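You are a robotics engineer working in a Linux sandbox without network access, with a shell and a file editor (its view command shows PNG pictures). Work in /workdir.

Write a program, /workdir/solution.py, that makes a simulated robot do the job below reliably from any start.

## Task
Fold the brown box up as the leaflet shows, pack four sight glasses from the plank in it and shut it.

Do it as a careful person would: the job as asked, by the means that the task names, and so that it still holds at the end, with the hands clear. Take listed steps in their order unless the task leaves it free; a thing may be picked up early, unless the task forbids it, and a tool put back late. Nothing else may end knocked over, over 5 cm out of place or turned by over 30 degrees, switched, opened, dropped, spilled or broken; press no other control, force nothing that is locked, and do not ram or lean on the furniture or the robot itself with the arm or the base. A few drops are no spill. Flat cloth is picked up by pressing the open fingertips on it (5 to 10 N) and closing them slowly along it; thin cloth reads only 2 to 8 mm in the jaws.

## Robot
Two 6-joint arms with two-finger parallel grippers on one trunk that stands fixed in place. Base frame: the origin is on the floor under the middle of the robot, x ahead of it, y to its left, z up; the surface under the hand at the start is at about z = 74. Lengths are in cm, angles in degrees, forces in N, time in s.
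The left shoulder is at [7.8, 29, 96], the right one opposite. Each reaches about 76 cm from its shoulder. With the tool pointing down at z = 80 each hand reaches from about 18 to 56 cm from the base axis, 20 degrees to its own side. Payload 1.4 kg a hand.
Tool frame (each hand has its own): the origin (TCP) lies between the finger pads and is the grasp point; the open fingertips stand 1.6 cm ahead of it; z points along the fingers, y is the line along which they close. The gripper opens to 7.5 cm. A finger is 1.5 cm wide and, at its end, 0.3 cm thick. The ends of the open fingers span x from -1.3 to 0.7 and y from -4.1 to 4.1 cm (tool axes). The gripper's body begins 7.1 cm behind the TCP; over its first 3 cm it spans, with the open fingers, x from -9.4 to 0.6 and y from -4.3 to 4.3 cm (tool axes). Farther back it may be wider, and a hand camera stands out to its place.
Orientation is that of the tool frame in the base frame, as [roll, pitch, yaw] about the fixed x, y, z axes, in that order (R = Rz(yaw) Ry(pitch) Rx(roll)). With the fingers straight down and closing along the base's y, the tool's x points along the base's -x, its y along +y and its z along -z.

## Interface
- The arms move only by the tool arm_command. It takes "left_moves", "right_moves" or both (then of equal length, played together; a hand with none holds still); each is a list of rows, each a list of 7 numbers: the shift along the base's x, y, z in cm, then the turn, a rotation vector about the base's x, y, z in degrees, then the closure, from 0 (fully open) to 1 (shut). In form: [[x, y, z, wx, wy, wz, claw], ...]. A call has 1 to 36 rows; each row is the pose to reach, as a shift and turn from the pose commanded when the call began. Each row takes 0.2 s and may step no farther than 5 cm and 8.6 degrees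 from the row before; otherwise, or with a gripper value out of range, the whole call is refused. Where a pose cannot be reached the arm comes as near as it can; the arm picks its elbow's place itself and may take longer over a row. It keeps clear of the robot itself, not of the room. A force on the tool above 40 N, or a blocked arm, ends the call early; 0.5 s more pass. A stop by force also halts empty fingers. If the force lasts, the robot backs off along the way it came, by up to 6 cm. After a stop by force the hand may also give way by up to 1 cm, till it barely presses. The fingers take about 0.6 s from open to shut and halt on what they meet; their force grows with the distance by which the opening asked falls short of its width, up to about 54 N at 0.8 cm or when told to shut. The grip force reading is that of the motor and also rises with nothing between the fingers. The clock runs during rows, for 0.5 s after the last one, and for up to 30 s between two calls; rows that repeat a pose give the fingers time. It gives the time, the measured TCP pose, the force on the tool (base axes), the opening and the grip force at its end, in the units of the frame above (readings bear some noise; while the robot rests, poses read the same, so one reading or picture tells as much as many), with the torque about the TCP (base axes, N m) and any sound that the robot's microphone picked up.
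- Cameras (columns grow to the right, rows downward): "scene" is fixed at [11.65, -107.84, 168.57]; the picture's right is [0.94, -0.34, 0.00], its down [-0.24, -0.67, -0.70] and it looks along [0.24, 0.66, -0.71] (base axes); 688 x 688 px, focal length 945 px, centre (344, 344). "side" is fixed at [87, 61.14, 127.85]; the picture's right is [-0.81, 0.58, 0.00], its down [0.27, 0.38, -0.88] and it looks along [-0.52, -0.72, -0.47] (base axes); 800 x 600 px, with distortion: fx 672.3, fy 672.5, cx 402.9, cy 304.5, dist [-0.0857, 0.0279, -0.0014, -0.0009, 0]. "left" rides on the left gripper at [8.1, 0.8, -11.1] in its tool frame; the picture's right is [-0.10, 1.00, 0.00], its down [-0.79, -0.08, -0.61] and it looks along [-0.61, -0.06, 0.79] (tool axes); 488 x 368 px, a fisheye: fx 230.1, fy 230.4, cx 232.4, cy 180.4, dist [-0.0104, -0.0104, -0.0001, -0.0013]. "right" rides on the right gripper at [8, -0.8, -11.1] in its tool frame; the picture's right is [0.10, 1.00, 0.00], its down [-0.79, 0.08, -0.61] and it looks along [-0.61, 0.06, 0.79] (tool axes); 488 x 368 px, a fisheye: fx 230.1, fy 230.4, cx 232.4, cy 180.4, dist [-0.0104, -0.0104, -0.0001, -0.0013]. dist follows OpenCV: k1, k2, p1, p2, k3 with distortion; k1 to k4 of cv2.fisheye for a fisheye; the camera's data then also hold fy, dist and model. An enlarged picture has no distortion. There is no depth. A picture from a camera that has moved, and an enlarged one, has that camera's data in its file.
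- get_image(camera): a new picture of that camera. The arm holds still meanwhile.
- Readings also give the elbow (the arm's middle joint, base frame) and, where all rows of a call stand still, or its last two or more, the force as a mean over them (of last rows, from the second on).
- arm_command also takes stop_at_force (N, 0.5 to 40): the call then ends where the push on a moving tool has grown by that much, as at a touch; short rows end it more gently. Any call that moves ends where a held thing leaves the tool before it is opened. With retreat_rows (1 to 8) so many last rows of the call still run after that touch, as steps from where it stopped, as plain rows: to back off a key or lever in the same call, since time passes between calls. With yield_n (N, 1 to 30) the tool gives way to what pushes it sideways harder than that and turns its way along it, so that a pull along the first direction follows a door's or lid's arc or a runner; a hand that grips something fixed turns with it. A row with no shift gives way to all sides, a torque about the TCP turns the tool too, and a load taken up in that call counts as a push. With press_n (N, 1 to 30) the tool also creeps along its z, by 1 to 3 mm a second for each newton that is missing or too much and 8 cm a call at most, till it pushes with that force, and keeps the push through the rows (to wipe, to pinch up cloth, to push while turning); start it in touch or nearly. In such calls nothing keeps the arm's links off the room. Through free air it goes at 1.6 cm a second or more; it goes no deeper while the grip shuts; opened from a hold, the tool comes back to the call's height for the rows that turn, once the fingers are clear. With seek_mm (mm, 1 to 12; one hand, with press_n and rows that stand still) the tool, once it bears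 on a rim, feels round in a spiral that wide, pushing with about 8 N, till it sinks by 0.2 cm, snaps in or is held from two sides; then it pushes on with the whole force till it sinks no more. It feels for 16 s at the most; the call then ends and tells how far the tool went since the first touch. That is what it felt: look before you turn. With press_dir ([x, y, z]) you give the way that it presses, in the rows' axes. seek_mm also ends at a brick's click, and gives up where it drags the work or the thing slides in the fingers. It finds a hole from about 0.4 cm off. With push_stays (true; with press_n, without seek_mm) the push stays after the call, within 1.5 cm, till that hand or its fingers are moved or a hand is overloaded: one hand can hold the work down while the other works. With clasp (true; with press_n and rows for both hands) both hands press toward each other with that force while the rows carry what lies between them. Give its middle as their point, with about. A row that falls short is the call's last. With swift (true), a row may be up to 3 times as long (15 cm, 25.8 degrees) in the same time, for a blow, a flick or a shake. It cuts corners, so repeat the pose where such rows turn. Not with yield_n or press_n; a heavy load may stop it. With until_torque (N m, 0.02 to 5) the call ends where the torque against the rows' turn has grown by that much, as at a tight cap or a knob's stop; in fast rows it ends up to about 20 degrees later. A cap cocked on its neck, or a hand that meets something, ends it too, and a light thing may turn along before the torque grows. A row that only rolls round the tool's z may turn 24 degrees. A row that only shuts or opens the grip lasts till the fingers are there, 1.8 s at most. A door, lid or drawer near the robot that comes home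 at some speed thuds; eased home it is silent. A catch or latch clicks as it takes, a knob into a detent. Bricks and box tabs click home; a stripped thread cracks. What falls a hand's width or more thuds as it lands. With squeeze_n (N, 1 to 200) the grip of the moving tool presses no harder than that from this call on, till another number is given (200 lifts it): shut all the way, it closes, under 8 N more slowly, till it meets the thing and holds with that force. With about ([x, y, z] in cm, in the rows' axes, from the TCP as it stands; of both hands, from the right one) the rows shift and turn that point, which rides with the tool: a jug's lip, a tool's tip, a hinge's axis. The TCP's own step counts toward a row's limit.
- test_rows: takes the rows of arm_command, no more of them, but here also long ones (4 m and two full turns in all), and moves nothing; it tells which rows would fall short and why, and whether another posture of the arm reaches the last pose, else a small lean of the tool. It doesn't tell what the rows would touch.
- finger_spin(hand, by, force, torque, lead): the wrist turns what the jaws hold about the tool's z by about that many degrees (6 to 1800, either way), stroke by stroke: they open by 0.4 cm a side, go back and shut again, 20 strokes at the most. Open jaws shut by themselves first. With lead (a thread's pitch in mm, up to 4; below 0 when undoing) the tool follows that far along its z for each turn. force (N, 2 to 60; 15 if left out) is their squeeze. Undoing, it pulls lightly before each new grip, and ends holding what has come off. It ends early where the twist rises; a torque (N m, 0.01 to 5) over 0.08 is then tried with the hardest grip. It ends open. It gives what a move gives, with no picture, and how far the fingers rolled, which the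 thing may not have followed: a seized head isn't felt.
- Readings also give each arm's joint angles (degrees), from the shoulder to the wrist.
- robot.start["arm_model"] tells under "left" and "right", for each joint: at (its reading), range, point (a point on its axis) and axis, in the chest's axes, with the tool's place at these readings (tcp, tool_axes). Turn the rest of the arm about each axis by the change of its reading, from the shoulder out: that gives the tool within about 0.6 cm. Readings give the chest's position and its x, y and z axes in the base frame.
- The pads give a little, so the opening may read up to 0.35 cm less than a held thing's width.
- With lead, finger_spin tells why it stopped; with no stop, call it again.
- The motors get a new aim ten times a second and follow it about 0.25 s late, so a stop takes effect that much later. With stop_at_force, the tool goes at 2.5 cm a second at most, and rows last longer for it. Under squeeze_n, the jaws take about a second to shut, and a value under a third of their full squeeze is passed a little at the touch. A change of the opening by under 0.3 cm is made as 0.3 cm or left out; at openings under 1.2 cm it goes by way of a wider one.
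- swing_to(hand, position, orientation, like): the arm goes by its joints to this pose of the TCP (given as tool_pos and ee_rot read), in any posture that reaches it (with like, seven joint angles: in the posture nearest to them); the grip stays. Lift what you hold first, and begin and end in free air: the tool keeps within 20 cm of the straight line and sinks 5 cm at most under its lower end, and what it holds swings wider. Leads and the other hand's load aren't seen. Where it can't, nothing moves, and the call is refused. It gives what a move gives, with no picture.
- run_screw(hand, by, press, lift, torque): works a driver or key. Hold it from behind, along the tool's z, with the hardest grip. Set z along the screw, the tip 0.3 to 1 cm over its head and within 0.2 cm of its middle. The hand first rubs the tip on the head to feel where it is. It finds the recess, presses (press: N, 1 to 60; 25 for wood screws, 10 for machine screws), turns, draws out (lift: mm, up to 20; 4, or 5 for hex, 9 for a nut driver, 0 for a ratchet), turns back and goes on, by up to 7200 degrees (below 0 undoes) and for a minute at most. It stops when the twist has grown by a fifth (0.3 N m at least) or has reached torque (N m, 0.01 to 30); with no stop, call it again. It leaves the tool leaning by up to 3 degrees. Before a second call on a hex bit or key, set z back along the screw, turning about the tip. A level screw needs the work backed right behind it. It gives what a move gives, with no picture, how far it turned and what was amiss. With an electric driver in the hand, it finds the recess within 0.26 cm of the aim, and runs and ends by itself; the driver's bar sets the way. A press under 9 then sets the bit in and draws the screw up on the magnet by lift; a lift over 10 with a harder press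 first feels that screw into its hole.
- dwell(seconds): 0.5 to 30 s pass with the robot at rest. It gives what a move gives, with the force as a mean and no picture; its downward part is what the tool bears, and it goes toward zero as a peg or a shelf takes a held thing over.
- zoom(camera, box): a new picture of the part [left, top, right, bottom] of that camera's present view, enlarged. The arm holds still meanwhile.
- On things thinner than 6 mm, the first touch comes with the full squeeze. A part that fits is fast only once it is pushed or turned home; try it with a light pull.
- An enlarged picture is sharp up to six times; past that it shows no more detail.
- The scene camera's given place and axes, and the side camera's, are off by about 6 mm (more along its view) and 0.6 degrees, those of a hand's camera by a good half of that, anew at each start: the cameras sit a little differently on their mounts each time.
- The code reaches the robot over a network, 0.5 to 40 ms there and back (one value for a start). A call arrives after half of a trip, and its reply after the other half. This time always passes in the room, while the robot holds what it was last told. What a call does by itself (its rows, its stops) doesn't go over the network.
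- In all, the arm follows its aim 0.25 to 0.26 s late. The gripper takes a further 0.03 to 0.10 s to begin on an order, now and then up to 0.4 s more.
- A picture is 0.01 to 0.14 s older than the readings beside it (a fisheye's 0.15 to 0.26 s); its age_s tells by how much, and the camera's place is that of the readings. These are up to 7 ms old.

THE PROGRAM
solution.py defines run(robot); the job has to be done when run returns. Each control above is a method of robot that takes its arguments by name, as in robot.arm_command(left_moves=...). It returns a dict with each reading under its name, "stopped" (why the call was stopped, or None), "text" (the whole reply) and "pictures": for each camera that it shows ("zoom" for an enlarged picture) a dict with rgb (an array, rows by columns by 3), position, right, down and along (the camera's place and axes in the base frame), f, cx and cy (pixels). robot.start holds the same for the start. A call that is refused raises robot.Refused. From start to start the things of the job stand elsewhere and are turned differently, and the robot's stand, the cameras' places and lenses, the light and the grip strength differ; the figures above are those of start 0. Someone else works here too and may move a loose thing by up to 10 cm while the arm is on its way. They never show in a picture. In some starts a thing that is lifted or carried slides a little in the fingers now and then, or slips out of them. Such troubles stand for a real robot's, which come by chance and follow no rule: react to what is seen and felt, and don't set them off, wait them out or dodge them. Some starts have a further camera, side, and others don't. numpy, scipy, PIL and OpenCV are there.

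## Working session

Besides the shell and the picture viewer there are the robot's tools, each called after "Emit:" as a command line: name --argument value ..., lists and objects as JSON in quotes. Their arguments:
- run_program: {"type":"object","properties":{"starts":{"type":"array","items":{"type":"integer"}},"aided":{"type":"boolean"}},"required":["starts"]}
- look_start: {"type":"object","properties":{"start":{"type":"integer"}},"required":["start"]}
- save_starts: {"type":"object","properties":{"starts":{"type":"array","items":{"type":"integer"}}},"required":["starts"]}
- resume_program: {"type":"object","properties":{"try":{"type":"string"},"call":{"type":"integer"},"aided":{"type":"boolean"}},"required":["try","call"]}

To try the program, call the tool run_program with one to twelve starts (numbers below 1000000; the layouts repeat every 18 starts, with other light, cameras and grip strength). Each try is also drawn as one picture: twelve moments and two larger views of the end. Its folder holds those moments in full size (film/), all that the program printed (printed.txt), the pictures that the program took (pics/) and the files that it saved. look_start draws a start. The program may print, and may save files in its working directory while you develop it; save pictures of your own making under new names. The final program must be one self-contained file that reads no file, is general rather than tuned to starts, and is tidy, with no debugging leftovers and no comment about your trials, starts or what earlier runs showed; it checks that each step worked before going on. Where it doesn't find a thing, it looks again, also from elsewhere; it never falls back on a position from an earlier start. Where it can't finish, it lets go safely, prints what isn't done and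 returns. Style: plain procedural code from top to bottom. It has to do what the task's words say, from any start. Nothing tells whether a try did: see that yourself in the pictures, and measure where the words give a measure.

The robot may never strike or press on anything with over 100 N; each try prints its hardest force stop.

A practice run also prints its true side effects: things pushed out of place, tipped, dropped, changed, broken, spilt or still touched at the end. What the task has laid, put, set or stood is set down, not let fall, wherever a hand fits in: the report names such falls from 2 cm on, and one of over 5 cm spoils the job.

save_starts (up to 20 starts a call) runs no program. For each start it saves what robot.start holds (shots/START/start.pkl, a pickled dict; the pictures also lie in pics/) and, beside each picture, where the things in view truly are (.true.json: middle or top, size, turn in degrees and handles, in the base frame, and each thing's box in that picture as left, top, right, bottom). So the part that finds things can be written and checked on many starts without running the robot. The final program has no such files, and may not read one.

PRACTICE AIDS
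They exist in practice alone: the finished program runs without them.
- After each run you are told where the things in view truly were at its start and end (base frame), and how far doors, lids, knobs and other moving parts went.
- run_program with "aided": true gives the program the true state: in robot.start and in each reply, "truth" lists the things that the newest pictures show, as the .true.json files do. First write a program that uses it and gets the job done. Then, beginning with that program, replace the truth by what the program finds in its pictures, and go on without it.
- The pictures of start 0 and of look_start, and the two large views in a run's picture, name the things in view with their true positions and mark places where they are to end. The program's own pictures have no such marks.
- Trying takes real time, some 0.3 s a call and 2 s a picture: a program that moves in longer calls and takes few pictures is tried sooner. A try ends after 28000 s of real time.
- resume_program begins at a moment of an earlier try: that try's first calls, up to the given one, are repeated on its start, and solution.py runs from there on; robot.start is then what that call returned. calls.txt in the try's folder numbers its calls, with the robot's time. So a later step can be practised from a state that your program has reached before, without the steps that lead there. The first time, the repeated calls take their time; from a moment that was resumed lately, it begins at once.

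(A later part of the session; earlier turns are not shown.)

View /workdir/runs/002_start4/pics/001_zoom.png

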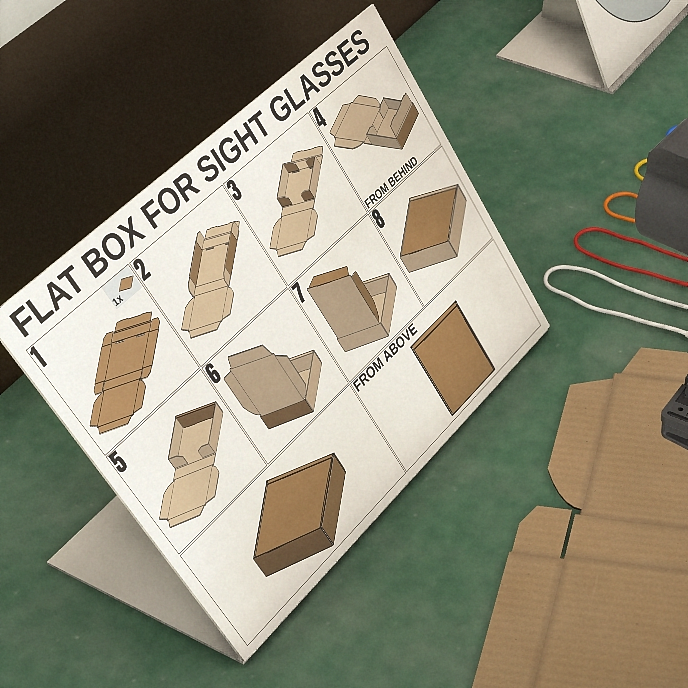

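```bash
cd /workdir; python3 -c "
import cv2,numpy as np
ims=[cv2.imread(f'runs/002_start4/pics/{i:03d}_zoom.png') for i in (2,3,5,9,7,8)]
cv2.imwrite('view/a.png',np.vstack([np.hstack(ims[:3]),np.hstack(ims[3:])]))
"
```

```text
(no output)
```

View /workdir/view/a.png

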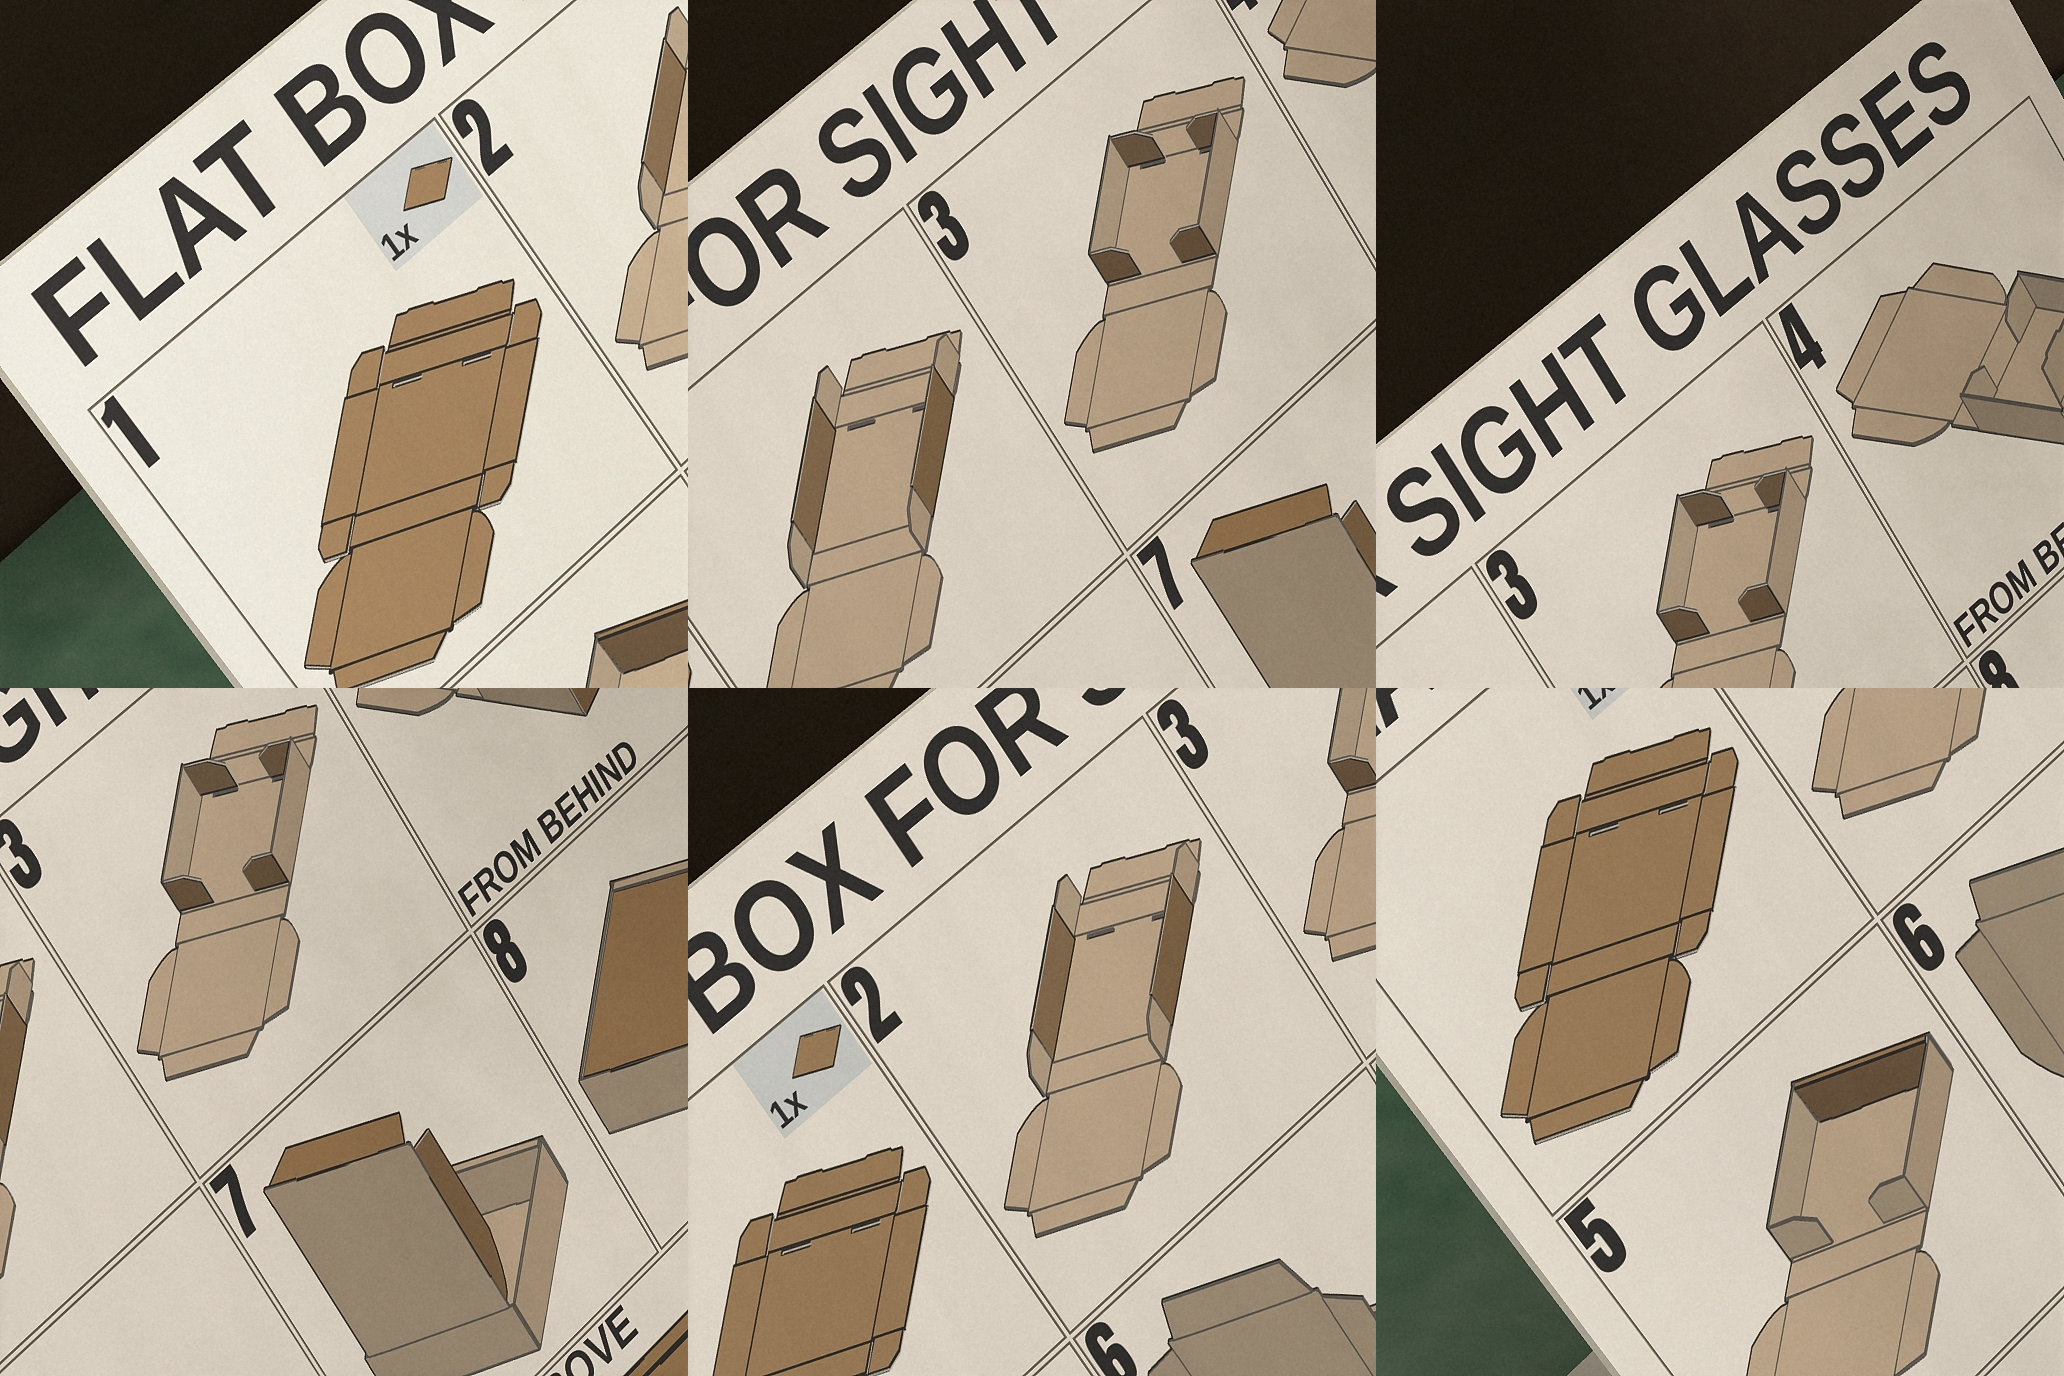

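View /workdir/runs/002_start4/pics/010_zoom.png

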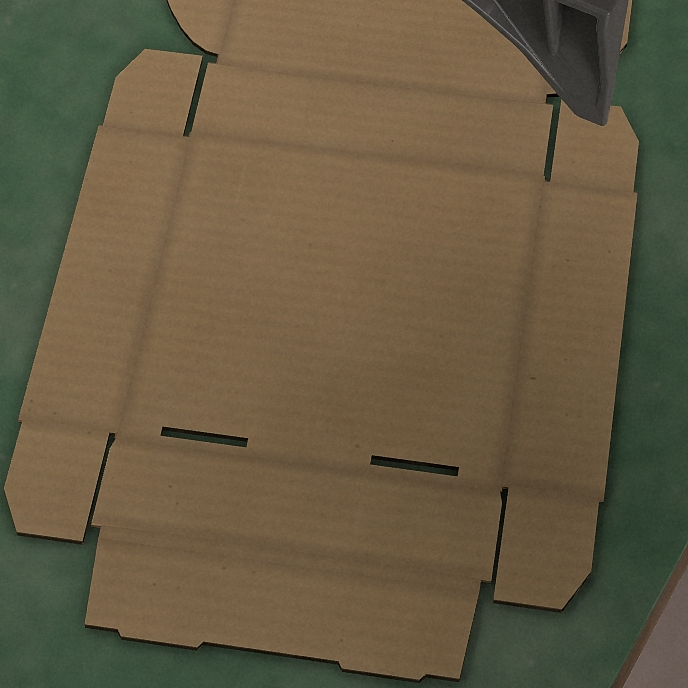

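```bash
cd /workdir; cat > solution.py <<'EOF'
import numpy as np, cv2, pickle, time
def proj(p,X):
    d=np.asarray(X)-p['position']; z=d@p['along']
    return np.array([p['cx']+p['f']*(d@p['right'])/z,p['cy']+p['f']*(d@p['down'])/z])
def zoom(robot,cam,X,half):
    p=robot.start['pictures'][cam]; c=proj(p,X); s=half*p['f']/np.linalg.norm(np.asarray(X)-p['position'])
    H,W=p['rgb'].shape[:2]
    b=[max(0,c[0]-s),max(0,c[1]-s),min(W,c[0]+s),min(H,c[1]+s)]
    return robot.zoom(camera=cam,box=[int(v) for v in b])
def run(robot):
    t=time.time()
    r=robot.swing_to(hand='right',position=[35,-5,100],orientation=[180,0,180]); print(r['text'], time.time()-t)
    zoom(robot,'scene',[43.7,-16.9,74],17)
    zoom(robot,'scene',[46,-37,74],17)
    r=robot.swing_to(hand='right',position=[40,-17,80],orientation=[180,0,180]); print(r['text'])
    zoom(robot,'scene',[42,-17,88],12);zoom(robot,'side',[42,-17,88],12)
    t=time.time()
    r=robot.arm_command(right_moves=[[0,0,0,0,0,0,1]]); print(r['text'],list(r.keys()),list(r['pictures'].keys()), time.time()-t)
    print(r.get('truth'))
    zoom(robot,'scene',[42,-17,88],12);zoom(robot,'side',[42,-17,88],12)
    r=robot.swing_to(hand='right',position=[40,-17,80],orientation=[180,0,250]); print(r['text'])
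    zoom(robot,'scene',[42,-17,88],12);zoom(robot,'side',[42,-17,88],12)
    r=robot.swing_to(hand='right',position=[40,-17,80],orientation=[180,0,120]); print(r['text'])
    zoom(robot,'scene',[42,-17,88],12);zoom(robot,'side',[42,-17,88],12)
    r=robot.test_rows(right_moves=[[30,0,0,0,0,0,1]]); print(r)
EOF
```

```text
(no output)
```

Emit:
run_program --starts '[15]' --aided true

```text
start 15: the program crashed; ended at 0 s after 1 calls; force stops 0; side effects: none; picture: runs/003_start15/film.png
truly, at the start (base frame, cm): brown box middle [43.7, -16.9, 74.1], turned -174.0 degrees; sight glass middle [48.5, 8.7, 75.8], turned 80.0 degrees; brown box inside top [43.7, -17.1, 74.3], turned -174.0 degrees; sight glass middle [32.5, 8.7, 75.8], turned 0.0 degrees; sight glass middle [56.5, 8.7, 75.8], turned 120.0 degrees; sight glass middle [40.5, 8.7, 75.8], turned 40.0 degrees; plank middle [44.5, 8.7, 74.4], turned -90.0 degrees; brown box right side middle [33.4, -18.0, 74.1], turned to 0.0 degrees (shut 90.0, open 0.0); brown box right front ear middle [32.3, -7.0, 74.1], turned to -0.0 degrees (shut 90.0, open 0.0); brown box inner wall middle [42.1, -1.3, 74.1], turned to 0.0 degrees (shut 90.0, open 0.0); brown box wall top middle [42.3, -3.7, 74.1], turned to -0.0 degrees (shut 90.0, open 0.0); brown box front wall middle [42.6, -6.2, 74.1], turned to -0.0 degrees (shut 90.0, open 0.0); brown box right back ear middle [34.5, -28.7, 74.1], turned to 0.0 degrees (shut 90.0, open 0.0); brown box back wall middle [44.8, -27.7, 74.1], turned to -0.0 degrees (shut 90.0, open 0.0); brown box left front ear middle [52.8, -4.9, 74.1], turned to -0.0 degrees (shut 90.0, open 0.0); duster middle [64.8, 21.9, 76.0], its own corners [[53.0,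 22.4, 74.1], [65.1, 27.8, 74.1], [76.0, 13.9, 76.5], [72.8, 23.3, 75.8]], 21% lying open
truly, at the end (base frame, cm): brown box middle [43.7, -16.9, 74.1], turned -174.0 degrees; sight glass middle [48.5, 8.7, 75.8], turned 80.0 degrees; brown box inside top [43.7, -17.1, 74.3], turned -174.0 degrees; sight glass middle [32.5, 8.7, 75.8], turned 0.0 degrees; sight glass middle [56.5, 8.7, 75.8], turned 120.0 degrees; sight glass middle [40.5, 8.7, 75.8], turned 40.0 degrees; plank middle [44.5, 8.7, 74.4], turned -90.0 degrees; brown box right side middle [33.4, -18.0, 74.1], turned to 0.0 degrees (shut 90.0, open 0.0); brown box right front ear middle [32.3, -7.0, 74.1], turned to -0.0 degrees (shut 90.0, open 0.0); brown box inner wall middle [42.1, -1.3, 74.1], turned to 0.0 degrees (shut 90.0, open 0.0); brown box wall top middle [42.3, -3.7, 74.1], turned to -0.0 degrees (shut 90.0, open 0.0); brown box front wall middle [42.6, -6.2, 74.1], turned to -0.0 degrees (shut 90.0, open 0.0); brown box right back ear middle [34.5, -28.7, 74.1], turned to 0.0 degrees (shut 90.0, open 0.0); brown box back wall middle [44.8, -27.7, 74.1], turned to -0.0 degrees (shut 90.0, open 0.0); brown box left front ear middle [52.8, -4.9, 74.1], turned to -0.0 degrees (shut 90.0, open 0.0); duster middle [64.8, 21.9, 76.0], its own corners [[53.0, 22.4, 74.1], [65.1, 27.8, 74.1], [76.0, 13.9, 76.5], [72.8, 23.3, 75.8]], 21% lying open
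truly, parts that move: brown box right side turns from 90 (shut) to 0 (open) degrees: 0 at the start, 0 to 0 on the way, 0 at the end; brown box right front ear turns from 90 (shut) to 0 (open) degrees: -0 at the start, -0 to -0 on the way, -0 at the end; brown box inner wall turns from 90 (shut) to 0 (open) degrees: 0 at the start, 0 to 0 on the way, 0 at the end; brown box wall top turns from 90 (shut) to 0 (open) degrees: -0 at the start, -0 to -0 on the way, -0 at the end; brown box front wall turns from 90 (shut) to 0 (open) degrees: -0 at the start, -0 to -0 on the way, -0 at the end; brown box right back ear turns from 90 (shut) to 0 (open) degrees: 0 at the start, 0 to 0 on the way, 0 at the end; brown box back wall turns from 90 (shut) to 0 (open) degrees: -0 at the start, -0 to -0 on the way, -0 at the end; brown box left front ear turns from 90 (shut) to 0 (open) degrees: -0 at the start, -0 to -0 on the way, -0 at the end
Traceback (most recent call last):
  File "solution.py", line 12, in run
    r=robot.swing_to(hand='right',position=[35,-5,100],orientation=[180,0,180]); print(r['text'], time.time()-t)
Refused: it found no way there; nothing moved
```

```bash
cd /workdir; cat > kin.py <<'EOF'
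import numpy as np, pickle
from scipy.spatial.transform import Rotation as Rot
def rot(axis,deg):
    a=np.asarray(axis,float); a=a/np.linalg.norm(a)
    return Rot.from_rotvec(a*np.radians(deg)).as_matrix()
def fk_model(m,q,chest):
    R=np.eye(3); t=np.zeros(3); pts=[];axs=[]
    for i in range(7):
        if i==2: continue
        p=np.array(m['point'][i]); a=np.array(m['axis'][i])
        pts.append(R@p+t+chest); axs.append(R@a)
        Ri=rot(a,q[i]-m['at'][i]); t=t+R@(p-Ri@p); R=R@Ri
    return R@np.array(m['tcp'])+t+chest, R@np.array(m['tool_axes']).T, np.array(pts), np.array(axs)
if __name__=='__main__':
    np.set_printoptions(precision=3,suppress=True)
    for n in (0,4,15):
        s=pickle.load(open(f'shots/{n}/start.pkl','rb'))
        for h in ('left','right'):
            p,R,P,A=fk_model(s['arm_model'][h],[0,0,0,90,90,90,0],np.array(s['chest position']))
            print(n,h,p,R.ravel()); 
            if n==0: print(np.hstack([P,A]))
            else: print(P.ravel())
EOF
python3 kin.py
```

```text
0 left [ 28.1    29.991 104.385] [-1.  0. -0. -0.  1.  0.  0.  0. -1.]
[[  6.     29.99   91.92    0.      0.     -1.   ]
 [  8.     29.991  96.01   -0.      1.      0.   ]
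 [  7.996  29.986 122.41   -0.      1.     -0.   ]
 [ 32.501  29.983 128.406  -0.      1.     -0.   ]
 [ 36.453  29.989 121.006   1.      0.     -0.   ]
 [ 32.498  29.993 117.476   0.     -0.      1.   ]]
0 right [ 28.1   -30.014 104.383] [-1.  0.  0.  0.  1.  0. -0. -0. -1.]
[[  6.    -30.01   91.92    0.      0.      1.   ]
 [  7.998 -30.01   96.01    0.      1.      0.   ]
 [  7.998 -30.01  122.406   0.      1.     -0.   ]
 [ 32.496 -30.013 128.407   0.      1.     -0.   ]
 [ 36.447 -30.01  121.015  -1.      0.     -0.   ]
 [ 32.5   -30.009 117.477   0.      0.     -1.   ]]
4 left [ 28.109  30.004 104.371] [-1. -0.  0. -0.  1.  0. -0.  0. -1.]
[  6.01   30.     91.91    8.009  29.999  96.      8.009  29.993 122.404
  32.509  29.993 128.405  36.453  29.999 121.007  32.513  30.003 117.474]
4 right [ 28.111 -29.999 104.364] [-1.  0. -0.  0.  1.  0.  0.  0. -1.]
[  6.01  -30.     91.91    8.015 -29.998  96.      8.012 -29.996 122.399
  32.512 -29.997 128.393  36.462 -30.003 120.996  32.516 -30.003 117.463]
15 left [ 28.105  30.006 104.381] [-1.  0.  0.  0.  1.  0.  0.  0. -1.]
[  6.01   30.01   91.92    8.01   30.01   96.01    8.012  30.003 122.407
  32.514  30.006 128.411  36.463  30.013 121.014  32.508  30.009 117.481]
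15 right [ 28.113 -29.996 104.381] [-1.  0. -0.  0.  1.  0. -0.  0. -1.]
[  6.01  -29.99   91.92    8.012 -29.988  96.01    8.006 -29.988 122.413
  32.508 -29.987 128.408  36.46  -29.988 121.005  32.514 -29.989 117.477]
```

```bash
cd /workdir; cat >> kin.py <<'EOF'

def ik(hand,p,R):
    s=1 if hand=='left' else -1
    W=np.asarray(p)-16.63*R[:,2]-4.4*R[:,0]
    d=W[:2]-[6,30*s]; a=np.degrees(np.arctan2(d[1],d[0]))
    M=rot([0,0,1],-a)@R@np.diag([-1,1,-1])
    pit,rol,yw=Rot.from_matrix(M).as_euler('YXZ',degrees=True)
    r=np.hypot(*d)-2+7.4*np.sin(np.radians(pit)); z=W[2]-96+7.4*np.cos(np.radians(pit))
    L1,L2=26.4,np.hypot(24.5,6); D=np.hypot(r,z)
    c=(D*D-L1*L1-L2*L2)/(2*L1*L2)
    if abs(c)>1: return None
    b=np.arccos(c)
    q2=np.degrees(np.arctan2(r,z)-np.arctan2(L2*np.sin(b),L1+L2*np.cos(b)))
    q3=np.degrees(b+np.arctan2(6,24.5))
    q4=pit-q2-(q3-90)+90
    return np.array([-s*a,q2,0,q3,q4,90+s*rol,s*yw])
EOF
python3 -c "
from kin import *
np.set_printoptions(precision=2,suppress=True)
s=pickle.load(open('shots/0/start.pkl','rb'))
for h in ('left','right'):
  for q in ([20,30,0,70,40,60,50],[60,50,0,50,-10,120,-80]):
    p,R,P,A=fk_model(s['arm_model'][h],q,np.array(s['chest position'])); print(ik(h,p,R))
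"
sed -i 's/position=\[35,-5,100\]/position=[33,-5,96]/' solution.py
```

```text
[20.   30.01  0.   69.96 40.03 60.   50.  ]
[ 60.01  50.01   0.    49.97  -9.98 120.01 -80.  ]
[19.99 29.96  0.   70.03 40.   59.99 50.  ]
[ 59.99  49.92   0.    50.1  -10.03 119.99 -79.99]
```

Emit:
run_program --starts '[15]'

```text
start 15: the program ran to its end; ended at 6 s after 16 calls; force stops 0; side effects: none; picture: runs/004_start15/film.png
truly, at the start (base frame, cm): brown box middle [43.7, -16.9, 74.1], turned -174.0 degrees; sight glass middle [48.5, 8.7, 75.8], turned 80.0 degrees; brown box inside top [43.7, -17.1, 74.3], turned -174.0 degrees; sight glass middle [32.5, 8.7, 75.8], turned 0.0 degrees; sight glass middle [56.5, 8.7, 75.8], turned 120.0 degrees; sight glass middle [40.5, 8.7, 75.8], turned 40.0 degrees; plank middle [44.5, 8.7, 74.4], turned -90.0 degrees; brown box right side middle [33.4, -18.0, 74.1], turned to 0.0 degrees (shut 90.0, open 0.0); brown box right front ear middle [32.3, -7.0, 74.1], turned to -0.0 degrees (shut 90.0, open 0.0); brown box inner wall middle [42.1, -1.3, 74.1], turned to 0.0 degrees (shut 90.0, open 0.0); brown box wall top middle [42.3, -3.7, 74.1], turned to -0.0 degrees (shut 90.0, open 0.0); brown box front wall middle [42.6, -6.2, 74.1], turned to -0.0 degrees (shut 90.0, open 0.0); brown box right back ear middle [34.5, -28.7, 74.1], turned to 0.0 degrees (shut 90.0, open 0.0); brown box back wall middle [44.8, -27.7, 74.1], turned to -0.0 degrees (shut 90.0, open 0.0); brown box left front ear middle [52.8, -4.9, 74.1], turned to -0.0 degrees (shut 90.0, open 0.0); duster middle [64.8, 21.9, 76.0], its own corners [[53.0, 22.4, 74.1], [65.1, 27.8, 74.1], [76.0, 13.9, 76.5], [72.8, 23.3, 75.8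]], 21% lying open
truly, at the end (base frame, cm): brown box middle [43.7, -16.9, 74.1], turned -174.0 degrees; sight glass middle [48.5, 8.7, 75.8], turned 80.0 degrees; brown box inside top [43.7, -17.1, 74.3], turned -174.0 degrees; sight glass middle [32.5, 8.7, 75.8], turned 0.0 degrees; sight glass middle [56.5, 8.7, 75.8], turned 120.0 degrees; sight glass middle [40.5, 8.7, 75.8], turned 40.0 degrees; brown box right side middle [33.4, -18.0, 74.1], turned to 0.0 degrees (shut 90.0, open 0.0); brown box front wall middle [42.6, -6.2, 74.1], turned to -0.0 degrees (shut 90.0, open 0.0); brown box back wall middle [44.8, -27.7, 74.1], turned to -0.0 degrees (shut 90.0, open 0.0); brown box right back ear middle [34.5, -28.7, 74.1], turned to 0.0 degrees (shut 90.0, open 0.0); brown box right front ear middle [32.3, -7.0, 74.1], turned to -0.0 degrees (shut 90.0, open 0.0); brown box wall top middle [42.3, -3.7, 74.1], turned to -0.0 degrees (shut 90.0, open 0.0); brown box left side middle [53.9, -15.9, 74.1], turned to 0.0 degrees (shut 90.0, open 0.0); brown box inner wall middle [42.1, -1.3, 74.1], turned to 0.0 degrees (shut 90.0, open 0.0); brown box left back ear middle [55.0, -26.6, 74.1], turned to 0.0 degrees (shut 90.0, open 0.0); brown box left front ear middle [52.8, -4.9, 74.1], turned to -0.0 degrees (shut 90.0, open 0.0)
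truly, parts that move: brown box right side turns from 90 (shut) to 0 (open) degrees: 0 at the start, 0 to 0 on the way, 0 at the end; brown box right front ear turns from 90 (shut) to 0 (open) degrees: -0 at the start, -0 to -0 on the way, -0 at the end; brown box inner wall turns from 90 (shut) to 0 (open) degrees: 0 at the start, 0 to 0 on the way, 0 at the end; brown box wall top turns from 90 (shut) to 0 (open) degrees: -0 at the start, -0 to -0 on the way, -0 at the end; brown box front wall turns from 90 (shut) to 0 (open) degrees: -0 at the start, -0 to -0 on the way, -0 at the end; brown box right back ear turns from 90 (shut) to 0 (open) degrees: 0 at the start, 0 to 0 on the way, 0 at the end; brown box back wall turns from 90 (shut) to 0 (open) degrees: -0 at the start, -0 to -0 on the way, -0 at the end; brown box left front ear turns from 90 (shut) to 0 (open) degrees: -0 at the start, -0 to -0 on the way, -0 at the end
orce: 37.6
right_joint angles: [18.7, 39.1, 0.0, 94.1, 47.1, 90.0, 19.3]
right_elbow: [23.7, -24.01, 116.51]
right joints allow a turn about the tool's z of: [100.0, -140.0]
chest position: [0.01, 0.01, 96.01]
chest axes: [[1.0, 0.0, 0.0], [0.0, 1.0, 0.0], [0.0, 0.0, 1.0]] ['stopped', 'text', 'time', 'left_tool_pos', 'left_ee_rot', 'left_contact_force', 'left_mean force', 'left_moment', 'left_opening', 'left_finger_force', 'left_joint angles', 'left_elbow', 'right_tool_pos', 'right_ee_rot', 'right_contact_force', 'right_mean force', 'right_moment', 'right_opening', 'right_finger_force', 'right_joint angles', 'right_elbow', "right joints allow a turn about the tool's z of", 'chest position', 'chest axes', 'pictures'] [] 0.834632158279419
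None
time: 4.3
left_tool_pos: [36.4, 15.92, 95.32]
left_ee_rot: [179.8, 0.7, 179.4]
left_contact_force: [-0.2, -0.3, -0.7]
left_moment: [0.01, 0.04, 0.03]
left_opening: 7.5
left_finger_force: 0.0
left_joint angles: [22.3, 22.5, 0.0, 83.5, 73.4, 90.4, 21.7]
left_elbow: [17.2, 25.4, 120.38]
right_tool_pos: [39.56, -17.06, 79.91]
right_ee_rot: [179.4, -0.6, -113.6]
right_contact_force: [2.5, 2.1, -1.3]
right_moment: [-0.04, 0.02, 0.0]
right_opening: 0.0
right_finger_force: 37.4
right_joint angles: [25.6, 37.2, 0.0, 97.9, 45.7, 89.9, -40.7]
right_elbow: [22.22, -22.2, 116.99]
chest position: [0.01, 0.01, 96.01]
chest axes: [[1.0, 0.0, 0.0], [0.0, 1.0, 0.0], [0.0, 0.0, 1.0]]
time: 5.8
left_tool_pos: [36.4, 15.91, 95.32]
left_ee_rot: [179.8, 0.7, 179.3]
left_contact_force: [-0.6, -0.3, 0.1]
left_moment: [0.02, -0.04, 0.01]
left_opening: 7.5
left_finger_force: 0.1
left_joint angles: [22.3, 22.5, 0.0, 83.5, 73.4, 90.4, 21.7]
left_elbow: [17.2, 25.4, 120.38]
right_tool_pos: [39.53, -17.21, 79.83]
right_ee_rot: [-179.4, -0.2, 123.4]
right_contact_force: [2.1, 0.5, -0.6]
right_moment: [-0.02, 0.06, 0.0]
right_opening: 0.0
right_finger_force: 37.2
right_joint angles: [14.2, 33.4, 0.0, 104.6, 42.7, 90.0, 70.8]
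right_elbow: [21.99, -25.9, 117.99]
chest position: [0.01, 0.01, 96.01]
chest axes: [[1.0, 0.0, 0.0], [0.0, 1.0, 0.0], [0.0, 0.0, 1.0]]
{'stopped': None, 'text': "right hand would fall short: row 1 (row 1: the arm can't take that pose from this posture; short by 14.0 cm and 0.0 degrees; no clear posture reaches the last pose from here)", 'right hand would fall short': "row 1 (row 1: the arm can't take that pose from this posture; short by 14.0 cm and 0.0 degrees; no clear posture reaches the last pose from here)", 'pictures': {}}
```

```bash
cd /workdir; ls runs/004_start15/pics/*.png; grep -n "tool_pos\|ee_rot" runs/004_start15/printed.txt | grep right | cut -c1-100; cat > mont.py <<'EOF'
import sys,cv2,numpy as np
# usage: mont.py cols width files...
cols=int(sys.argv[1]); w=int(sys.argv[2]); fs=sys.argv[3:]
ims=[]
for f in fs:
    im=cv2.imread(f); s=w/im.shape[1]
    im=cv2.resize(im,None,fx=s,fy=s,interpolation=cv2.INTER_AREA if s<1 else cv2.INTER_CUBIC)[:, :w]
    im=(255*(im/255.)**0.75).astype(np.uint8)
    cv2.putText(im,f.split('/')[-1][:-4],(4,16),0,0.5,(0,255,255),1); ims.append(im)
rows=[]
for i in range(0,len(ims),cols):
    r=ims[i:i+cols]; h=max(x.shape[0] for x in r)
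    row=np.zeros((h,w*cols,3),np.uint8)
    for j,x in enumerate(r): row[:x.shape[0],j*w:j*w+x.shape[1]]=x
    rows.append(row)
cv2.imwrite('/workdir/view/a.png',np.vstack(rows))
EOF
python3 mont.py 4 480 $(ls runs/004_start15/pics/*zoom.png | tail -8)
```

```text
runs/004_start15/pics/000_left.png
runs/004_start15/pics/000_right.png
runs/004_start15/pics/000_scene.png
runs/004_start15/pics/000_side.png
runs/004_start15/pics/002_zoom.png
runs/004_start15/pics/003_zoom.png
runs/004_start15/pics/005_zoom.png
runs/004_start15/pics/006_zoom.png
runs/004_start15/pics/008_zoom.png
runs/004_start15/pics/009_zoom.png
runs/004_start15/pics/011_zoom.png
runs/004_start15/pics/012_zoom.png
runs/004_start15/pics/015_zoom.png
runs/004_start15/pics/016_zoom.png
10:right_tool_pos: [32.7, -5.27, 96.15]
11:right_ee_rot: [179.8, -0.6, -178.7]
29:right_tool_pos: [39.11, -17.16, 80.41]
30:right_ee_rot: [-179.2, -2.2, 178.3]
49:right_tool_pos: [39.97, -16.99, 80.09]
50:right_ee_rot: [-179.9, -0.2, 179.4]
60:chest axes: [[1.0, 0.0, 0.0], [0.0, 1.0, 0.0], [0.0, 0.0, 1.0]] ['stopped', 'text', 'time', 'left
71:right_tool_pos: [39.56, -17.06, 79.91]
72:right_ee_rot: [179.4, -0.6, -113.6]
90:right_tool_pos: [39.53, -17.21, 79.83]
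91:right_ee_rot: [-179.4, -0.2, 123.4]
```

View /workdir/view/a.png

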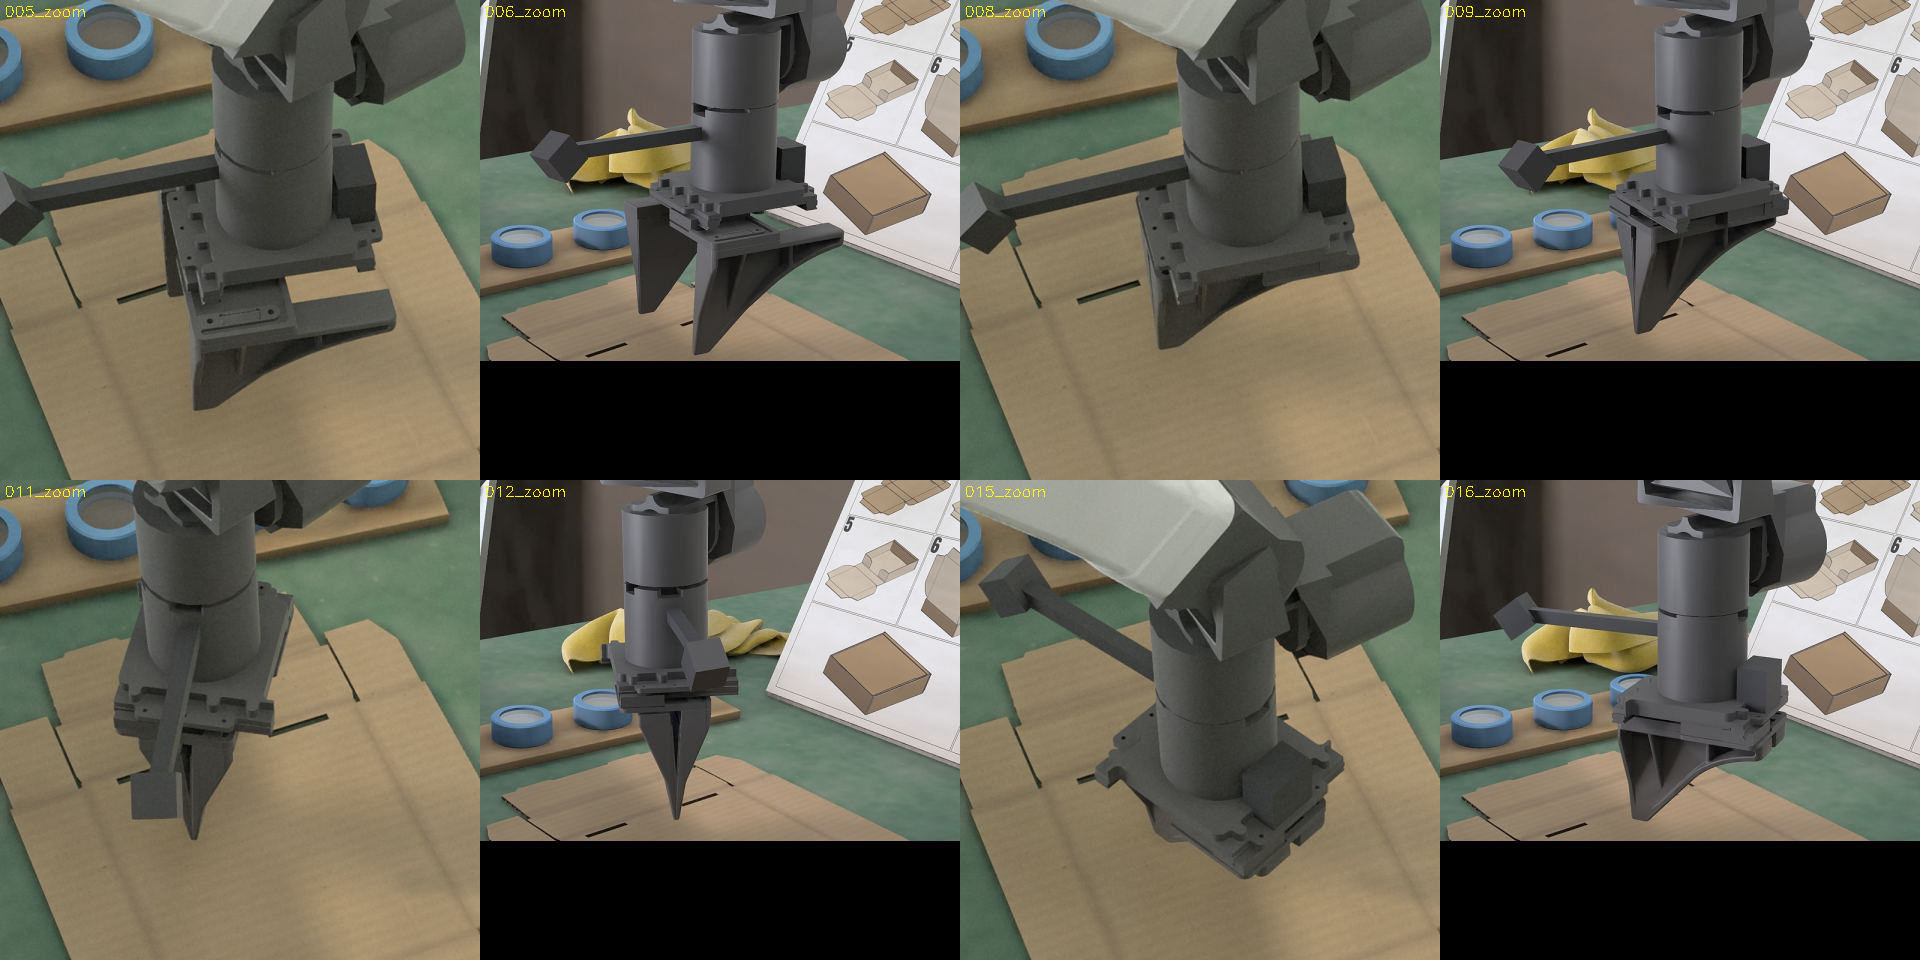

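```bash
cd /workdir; cat > rect.py <<'EOF'
import cv2,json,numpy as np
def load(f):
    c=json.load(open(f[:-4]+'.json')); c={k:(np.array(v) if isinstance(v,list) else v) for k,v in c.items()}; c['rgb']=cv2.imread(f)[:,:,::-1].copy(); return c
def project(c,X):
    d=np.asarray(X,float)-c['position']; x,y,z=d@c['right'],d@c['down'],d@c['along']
    if c.get('model')=='fisheye':
        r=np.hypot(x,y)+1e-9; t=np.arctan2(r,z); k=c['dist']; s=t*(1+k[0]*t**2+k[1]*t**4+k[2]*t**6+k[3]*t**8)/r
        a,b=x*s,y*s
    else:
        a,b=x/z,y/z
        if 'dist' in c:
            k1,k2,p1,p2,k3=c['dist']; r2=a*a+b*b; g=1+k1*r2+k2*r2**2+k3*r2**3
            a,b=a*g+2*p1*a*b+p2*(r2+2*a*a),b*g+p1*(r2+2*b*b)+2*p2*a*b
    return np.stack([c['cx']+c['f']*a,c['cy']+c.get('fy',c['f'])*b],-1)
def rectify(c,ctr,psi,ur,vr,z,s):
    u,v=np.meshgrid(np.arange(ur[0],ur[1],1/s),np.arange(vr[1],vr[0],-1/s))
    cs,sn=np.cos(np.radians(psi)),np.sin(np.radians(psi))
    X=np.stack([ctr[0]+cs*u-sn*v,ctr[1]+sn*u+cs*v,u*0+z],-1)
    p=project(c,X).astype(np.float32)
    return cv2.remap(c['rgb'],p[...,0]-.5,p[...,1]-.5,cv2.INTER_CUBIC)
EOF
python3 -c "
from rect import *
a=rectify(load('runs/004_start15/pics/002_zoom.png'),(43.7,-16.9),6,(-15,15),(-14,20),74.3,32)
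b=rectify(load('runs/004_start15/pics/003_zoom.png'),(43.7,-16.9),6,(-15,15),(-39,-5),74.3,32)
for im,v1 in ((a,20),(b,-5)):
    for k in range(-15,15):
        cv2.line(im,((k+15)*32,0),((k+15)*32,8),(255,255,0)); cv2.putText(im,str(k),((k+15)*32-8,22),0,.4,(255,255,0))
    for k in range(34):
        cv2.line(im,(0,k*32),(8,k*32),(255,255,0)); cv2.putText(im,str(v1-k),(10,k*32+4),0,.4,(255,255,0))
cv2.imwrite('view/a.png',np.hstack([a,b])[:,:,::-1])
import pickle,glob
# pivots in box frame, averaged over starts
acc={}
for i in range(18):
    T={}
    for f in glob.glob(f'shots/{i}/pics/*.true.json'):
        for t in json.load(open(f))['things']: T[t['name']]=t
    c=np.array(T['brown box']['centre'][:2]); 
    d=np.array(T['brown box wall top']['pivot'][:2])-c; v=d/np.linalg.norm(d); u=np.array([v[1],-v[0]])
    for n,t in T.items():
        if 'pivot' in t:
            f=lambda p:[(np.array(p[:2])-c)@u,(np.array(p[:2])-c)@v,p[2]]
            acc.setdefault(n,[]).append(f(t['pivot'])+f(t['centre'])+[np.array(t['axis'][:2])@u,np.array(t['axis'][:2])@v]+t['shut_open']+(f(t['handles'][0]) if 'handles' in t else [0,0,0]))
for n in acc: print(n,len(acc[n]),np.round(np.mean(acc[n],0),2).tolist())
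"
```

```text
brown box right side 18 [-8.15, 0.0, 74.1, -10.32, -0.01, 74.1, -0.0, 1.0, 90.0, 0.0, 0.0, 0.0, 0.0]
brown box right front ear 18 [-10.38, 8.32, 74.1, -10.3, 11.02, 74.1, 1.0, 0.0, 90.0, 0.0, -9.89, 13.11, 74.1]
brown box front wall 18 [-0.01, 8.66, 74.1, -0.01, 10.83, 74.1, 1.0, 0.0, 90.0, 0.0, 0.0, 0.0, 0.0]
brown box wall top 18 [0.0, 12.95, 74.1, -0.01, 13.31, 74.1, 1.0, 0.0, 90.0, 0.0, 0.0, 0.0, 0.0]
brown box inner wall 18 [0.0, 13.63, 74.1, -0.01, 15.76, 74.1, 1.0, 0.0, 90.0, 0.0, -0.01, 17.06, 74.1]
brown box right back ear 18 [-10.38, -8.34, 74.1, -10.29, -10.77, 74.1, -1.0, -0.0, 90.0, 0.0, -9.88, -12.57, 74.1]
brown box back wall 18 [-0.0, -8.69, 74.1, -0.0, -10.82, 74.1, -1.0, -0.0, 90.0, 0.0, 0.0, 0.0, 0.0]
brown box left side 13 [8.15, 0.01, 74.1, 10.32, 0.01, 74.1, 0.0, -1.0, 90.0, 0.0, 0.0, 0.0, 0.0]
brown box left front ear 14 [10.36, 8.32, 74.1, 10.3, 11.03, 74.1, 1.0, 0.0, 90.0, 0.0, 9.41, 13.12, 74.1]
brown box right lid wing 6 [-7.77, -21.13, 74.1, -9.44, -21.4, 74.1, 0.0, 1.0, 90.0, 0.0, -10.5, -22.34, 74.1]
brown box left back ear 1 [10.32, -8.25, 74.1, 10.23, -10.75, 74.1, -1.0, -0.0, 90.0, 0.0, 9.41, -12.57, 74.1]
```

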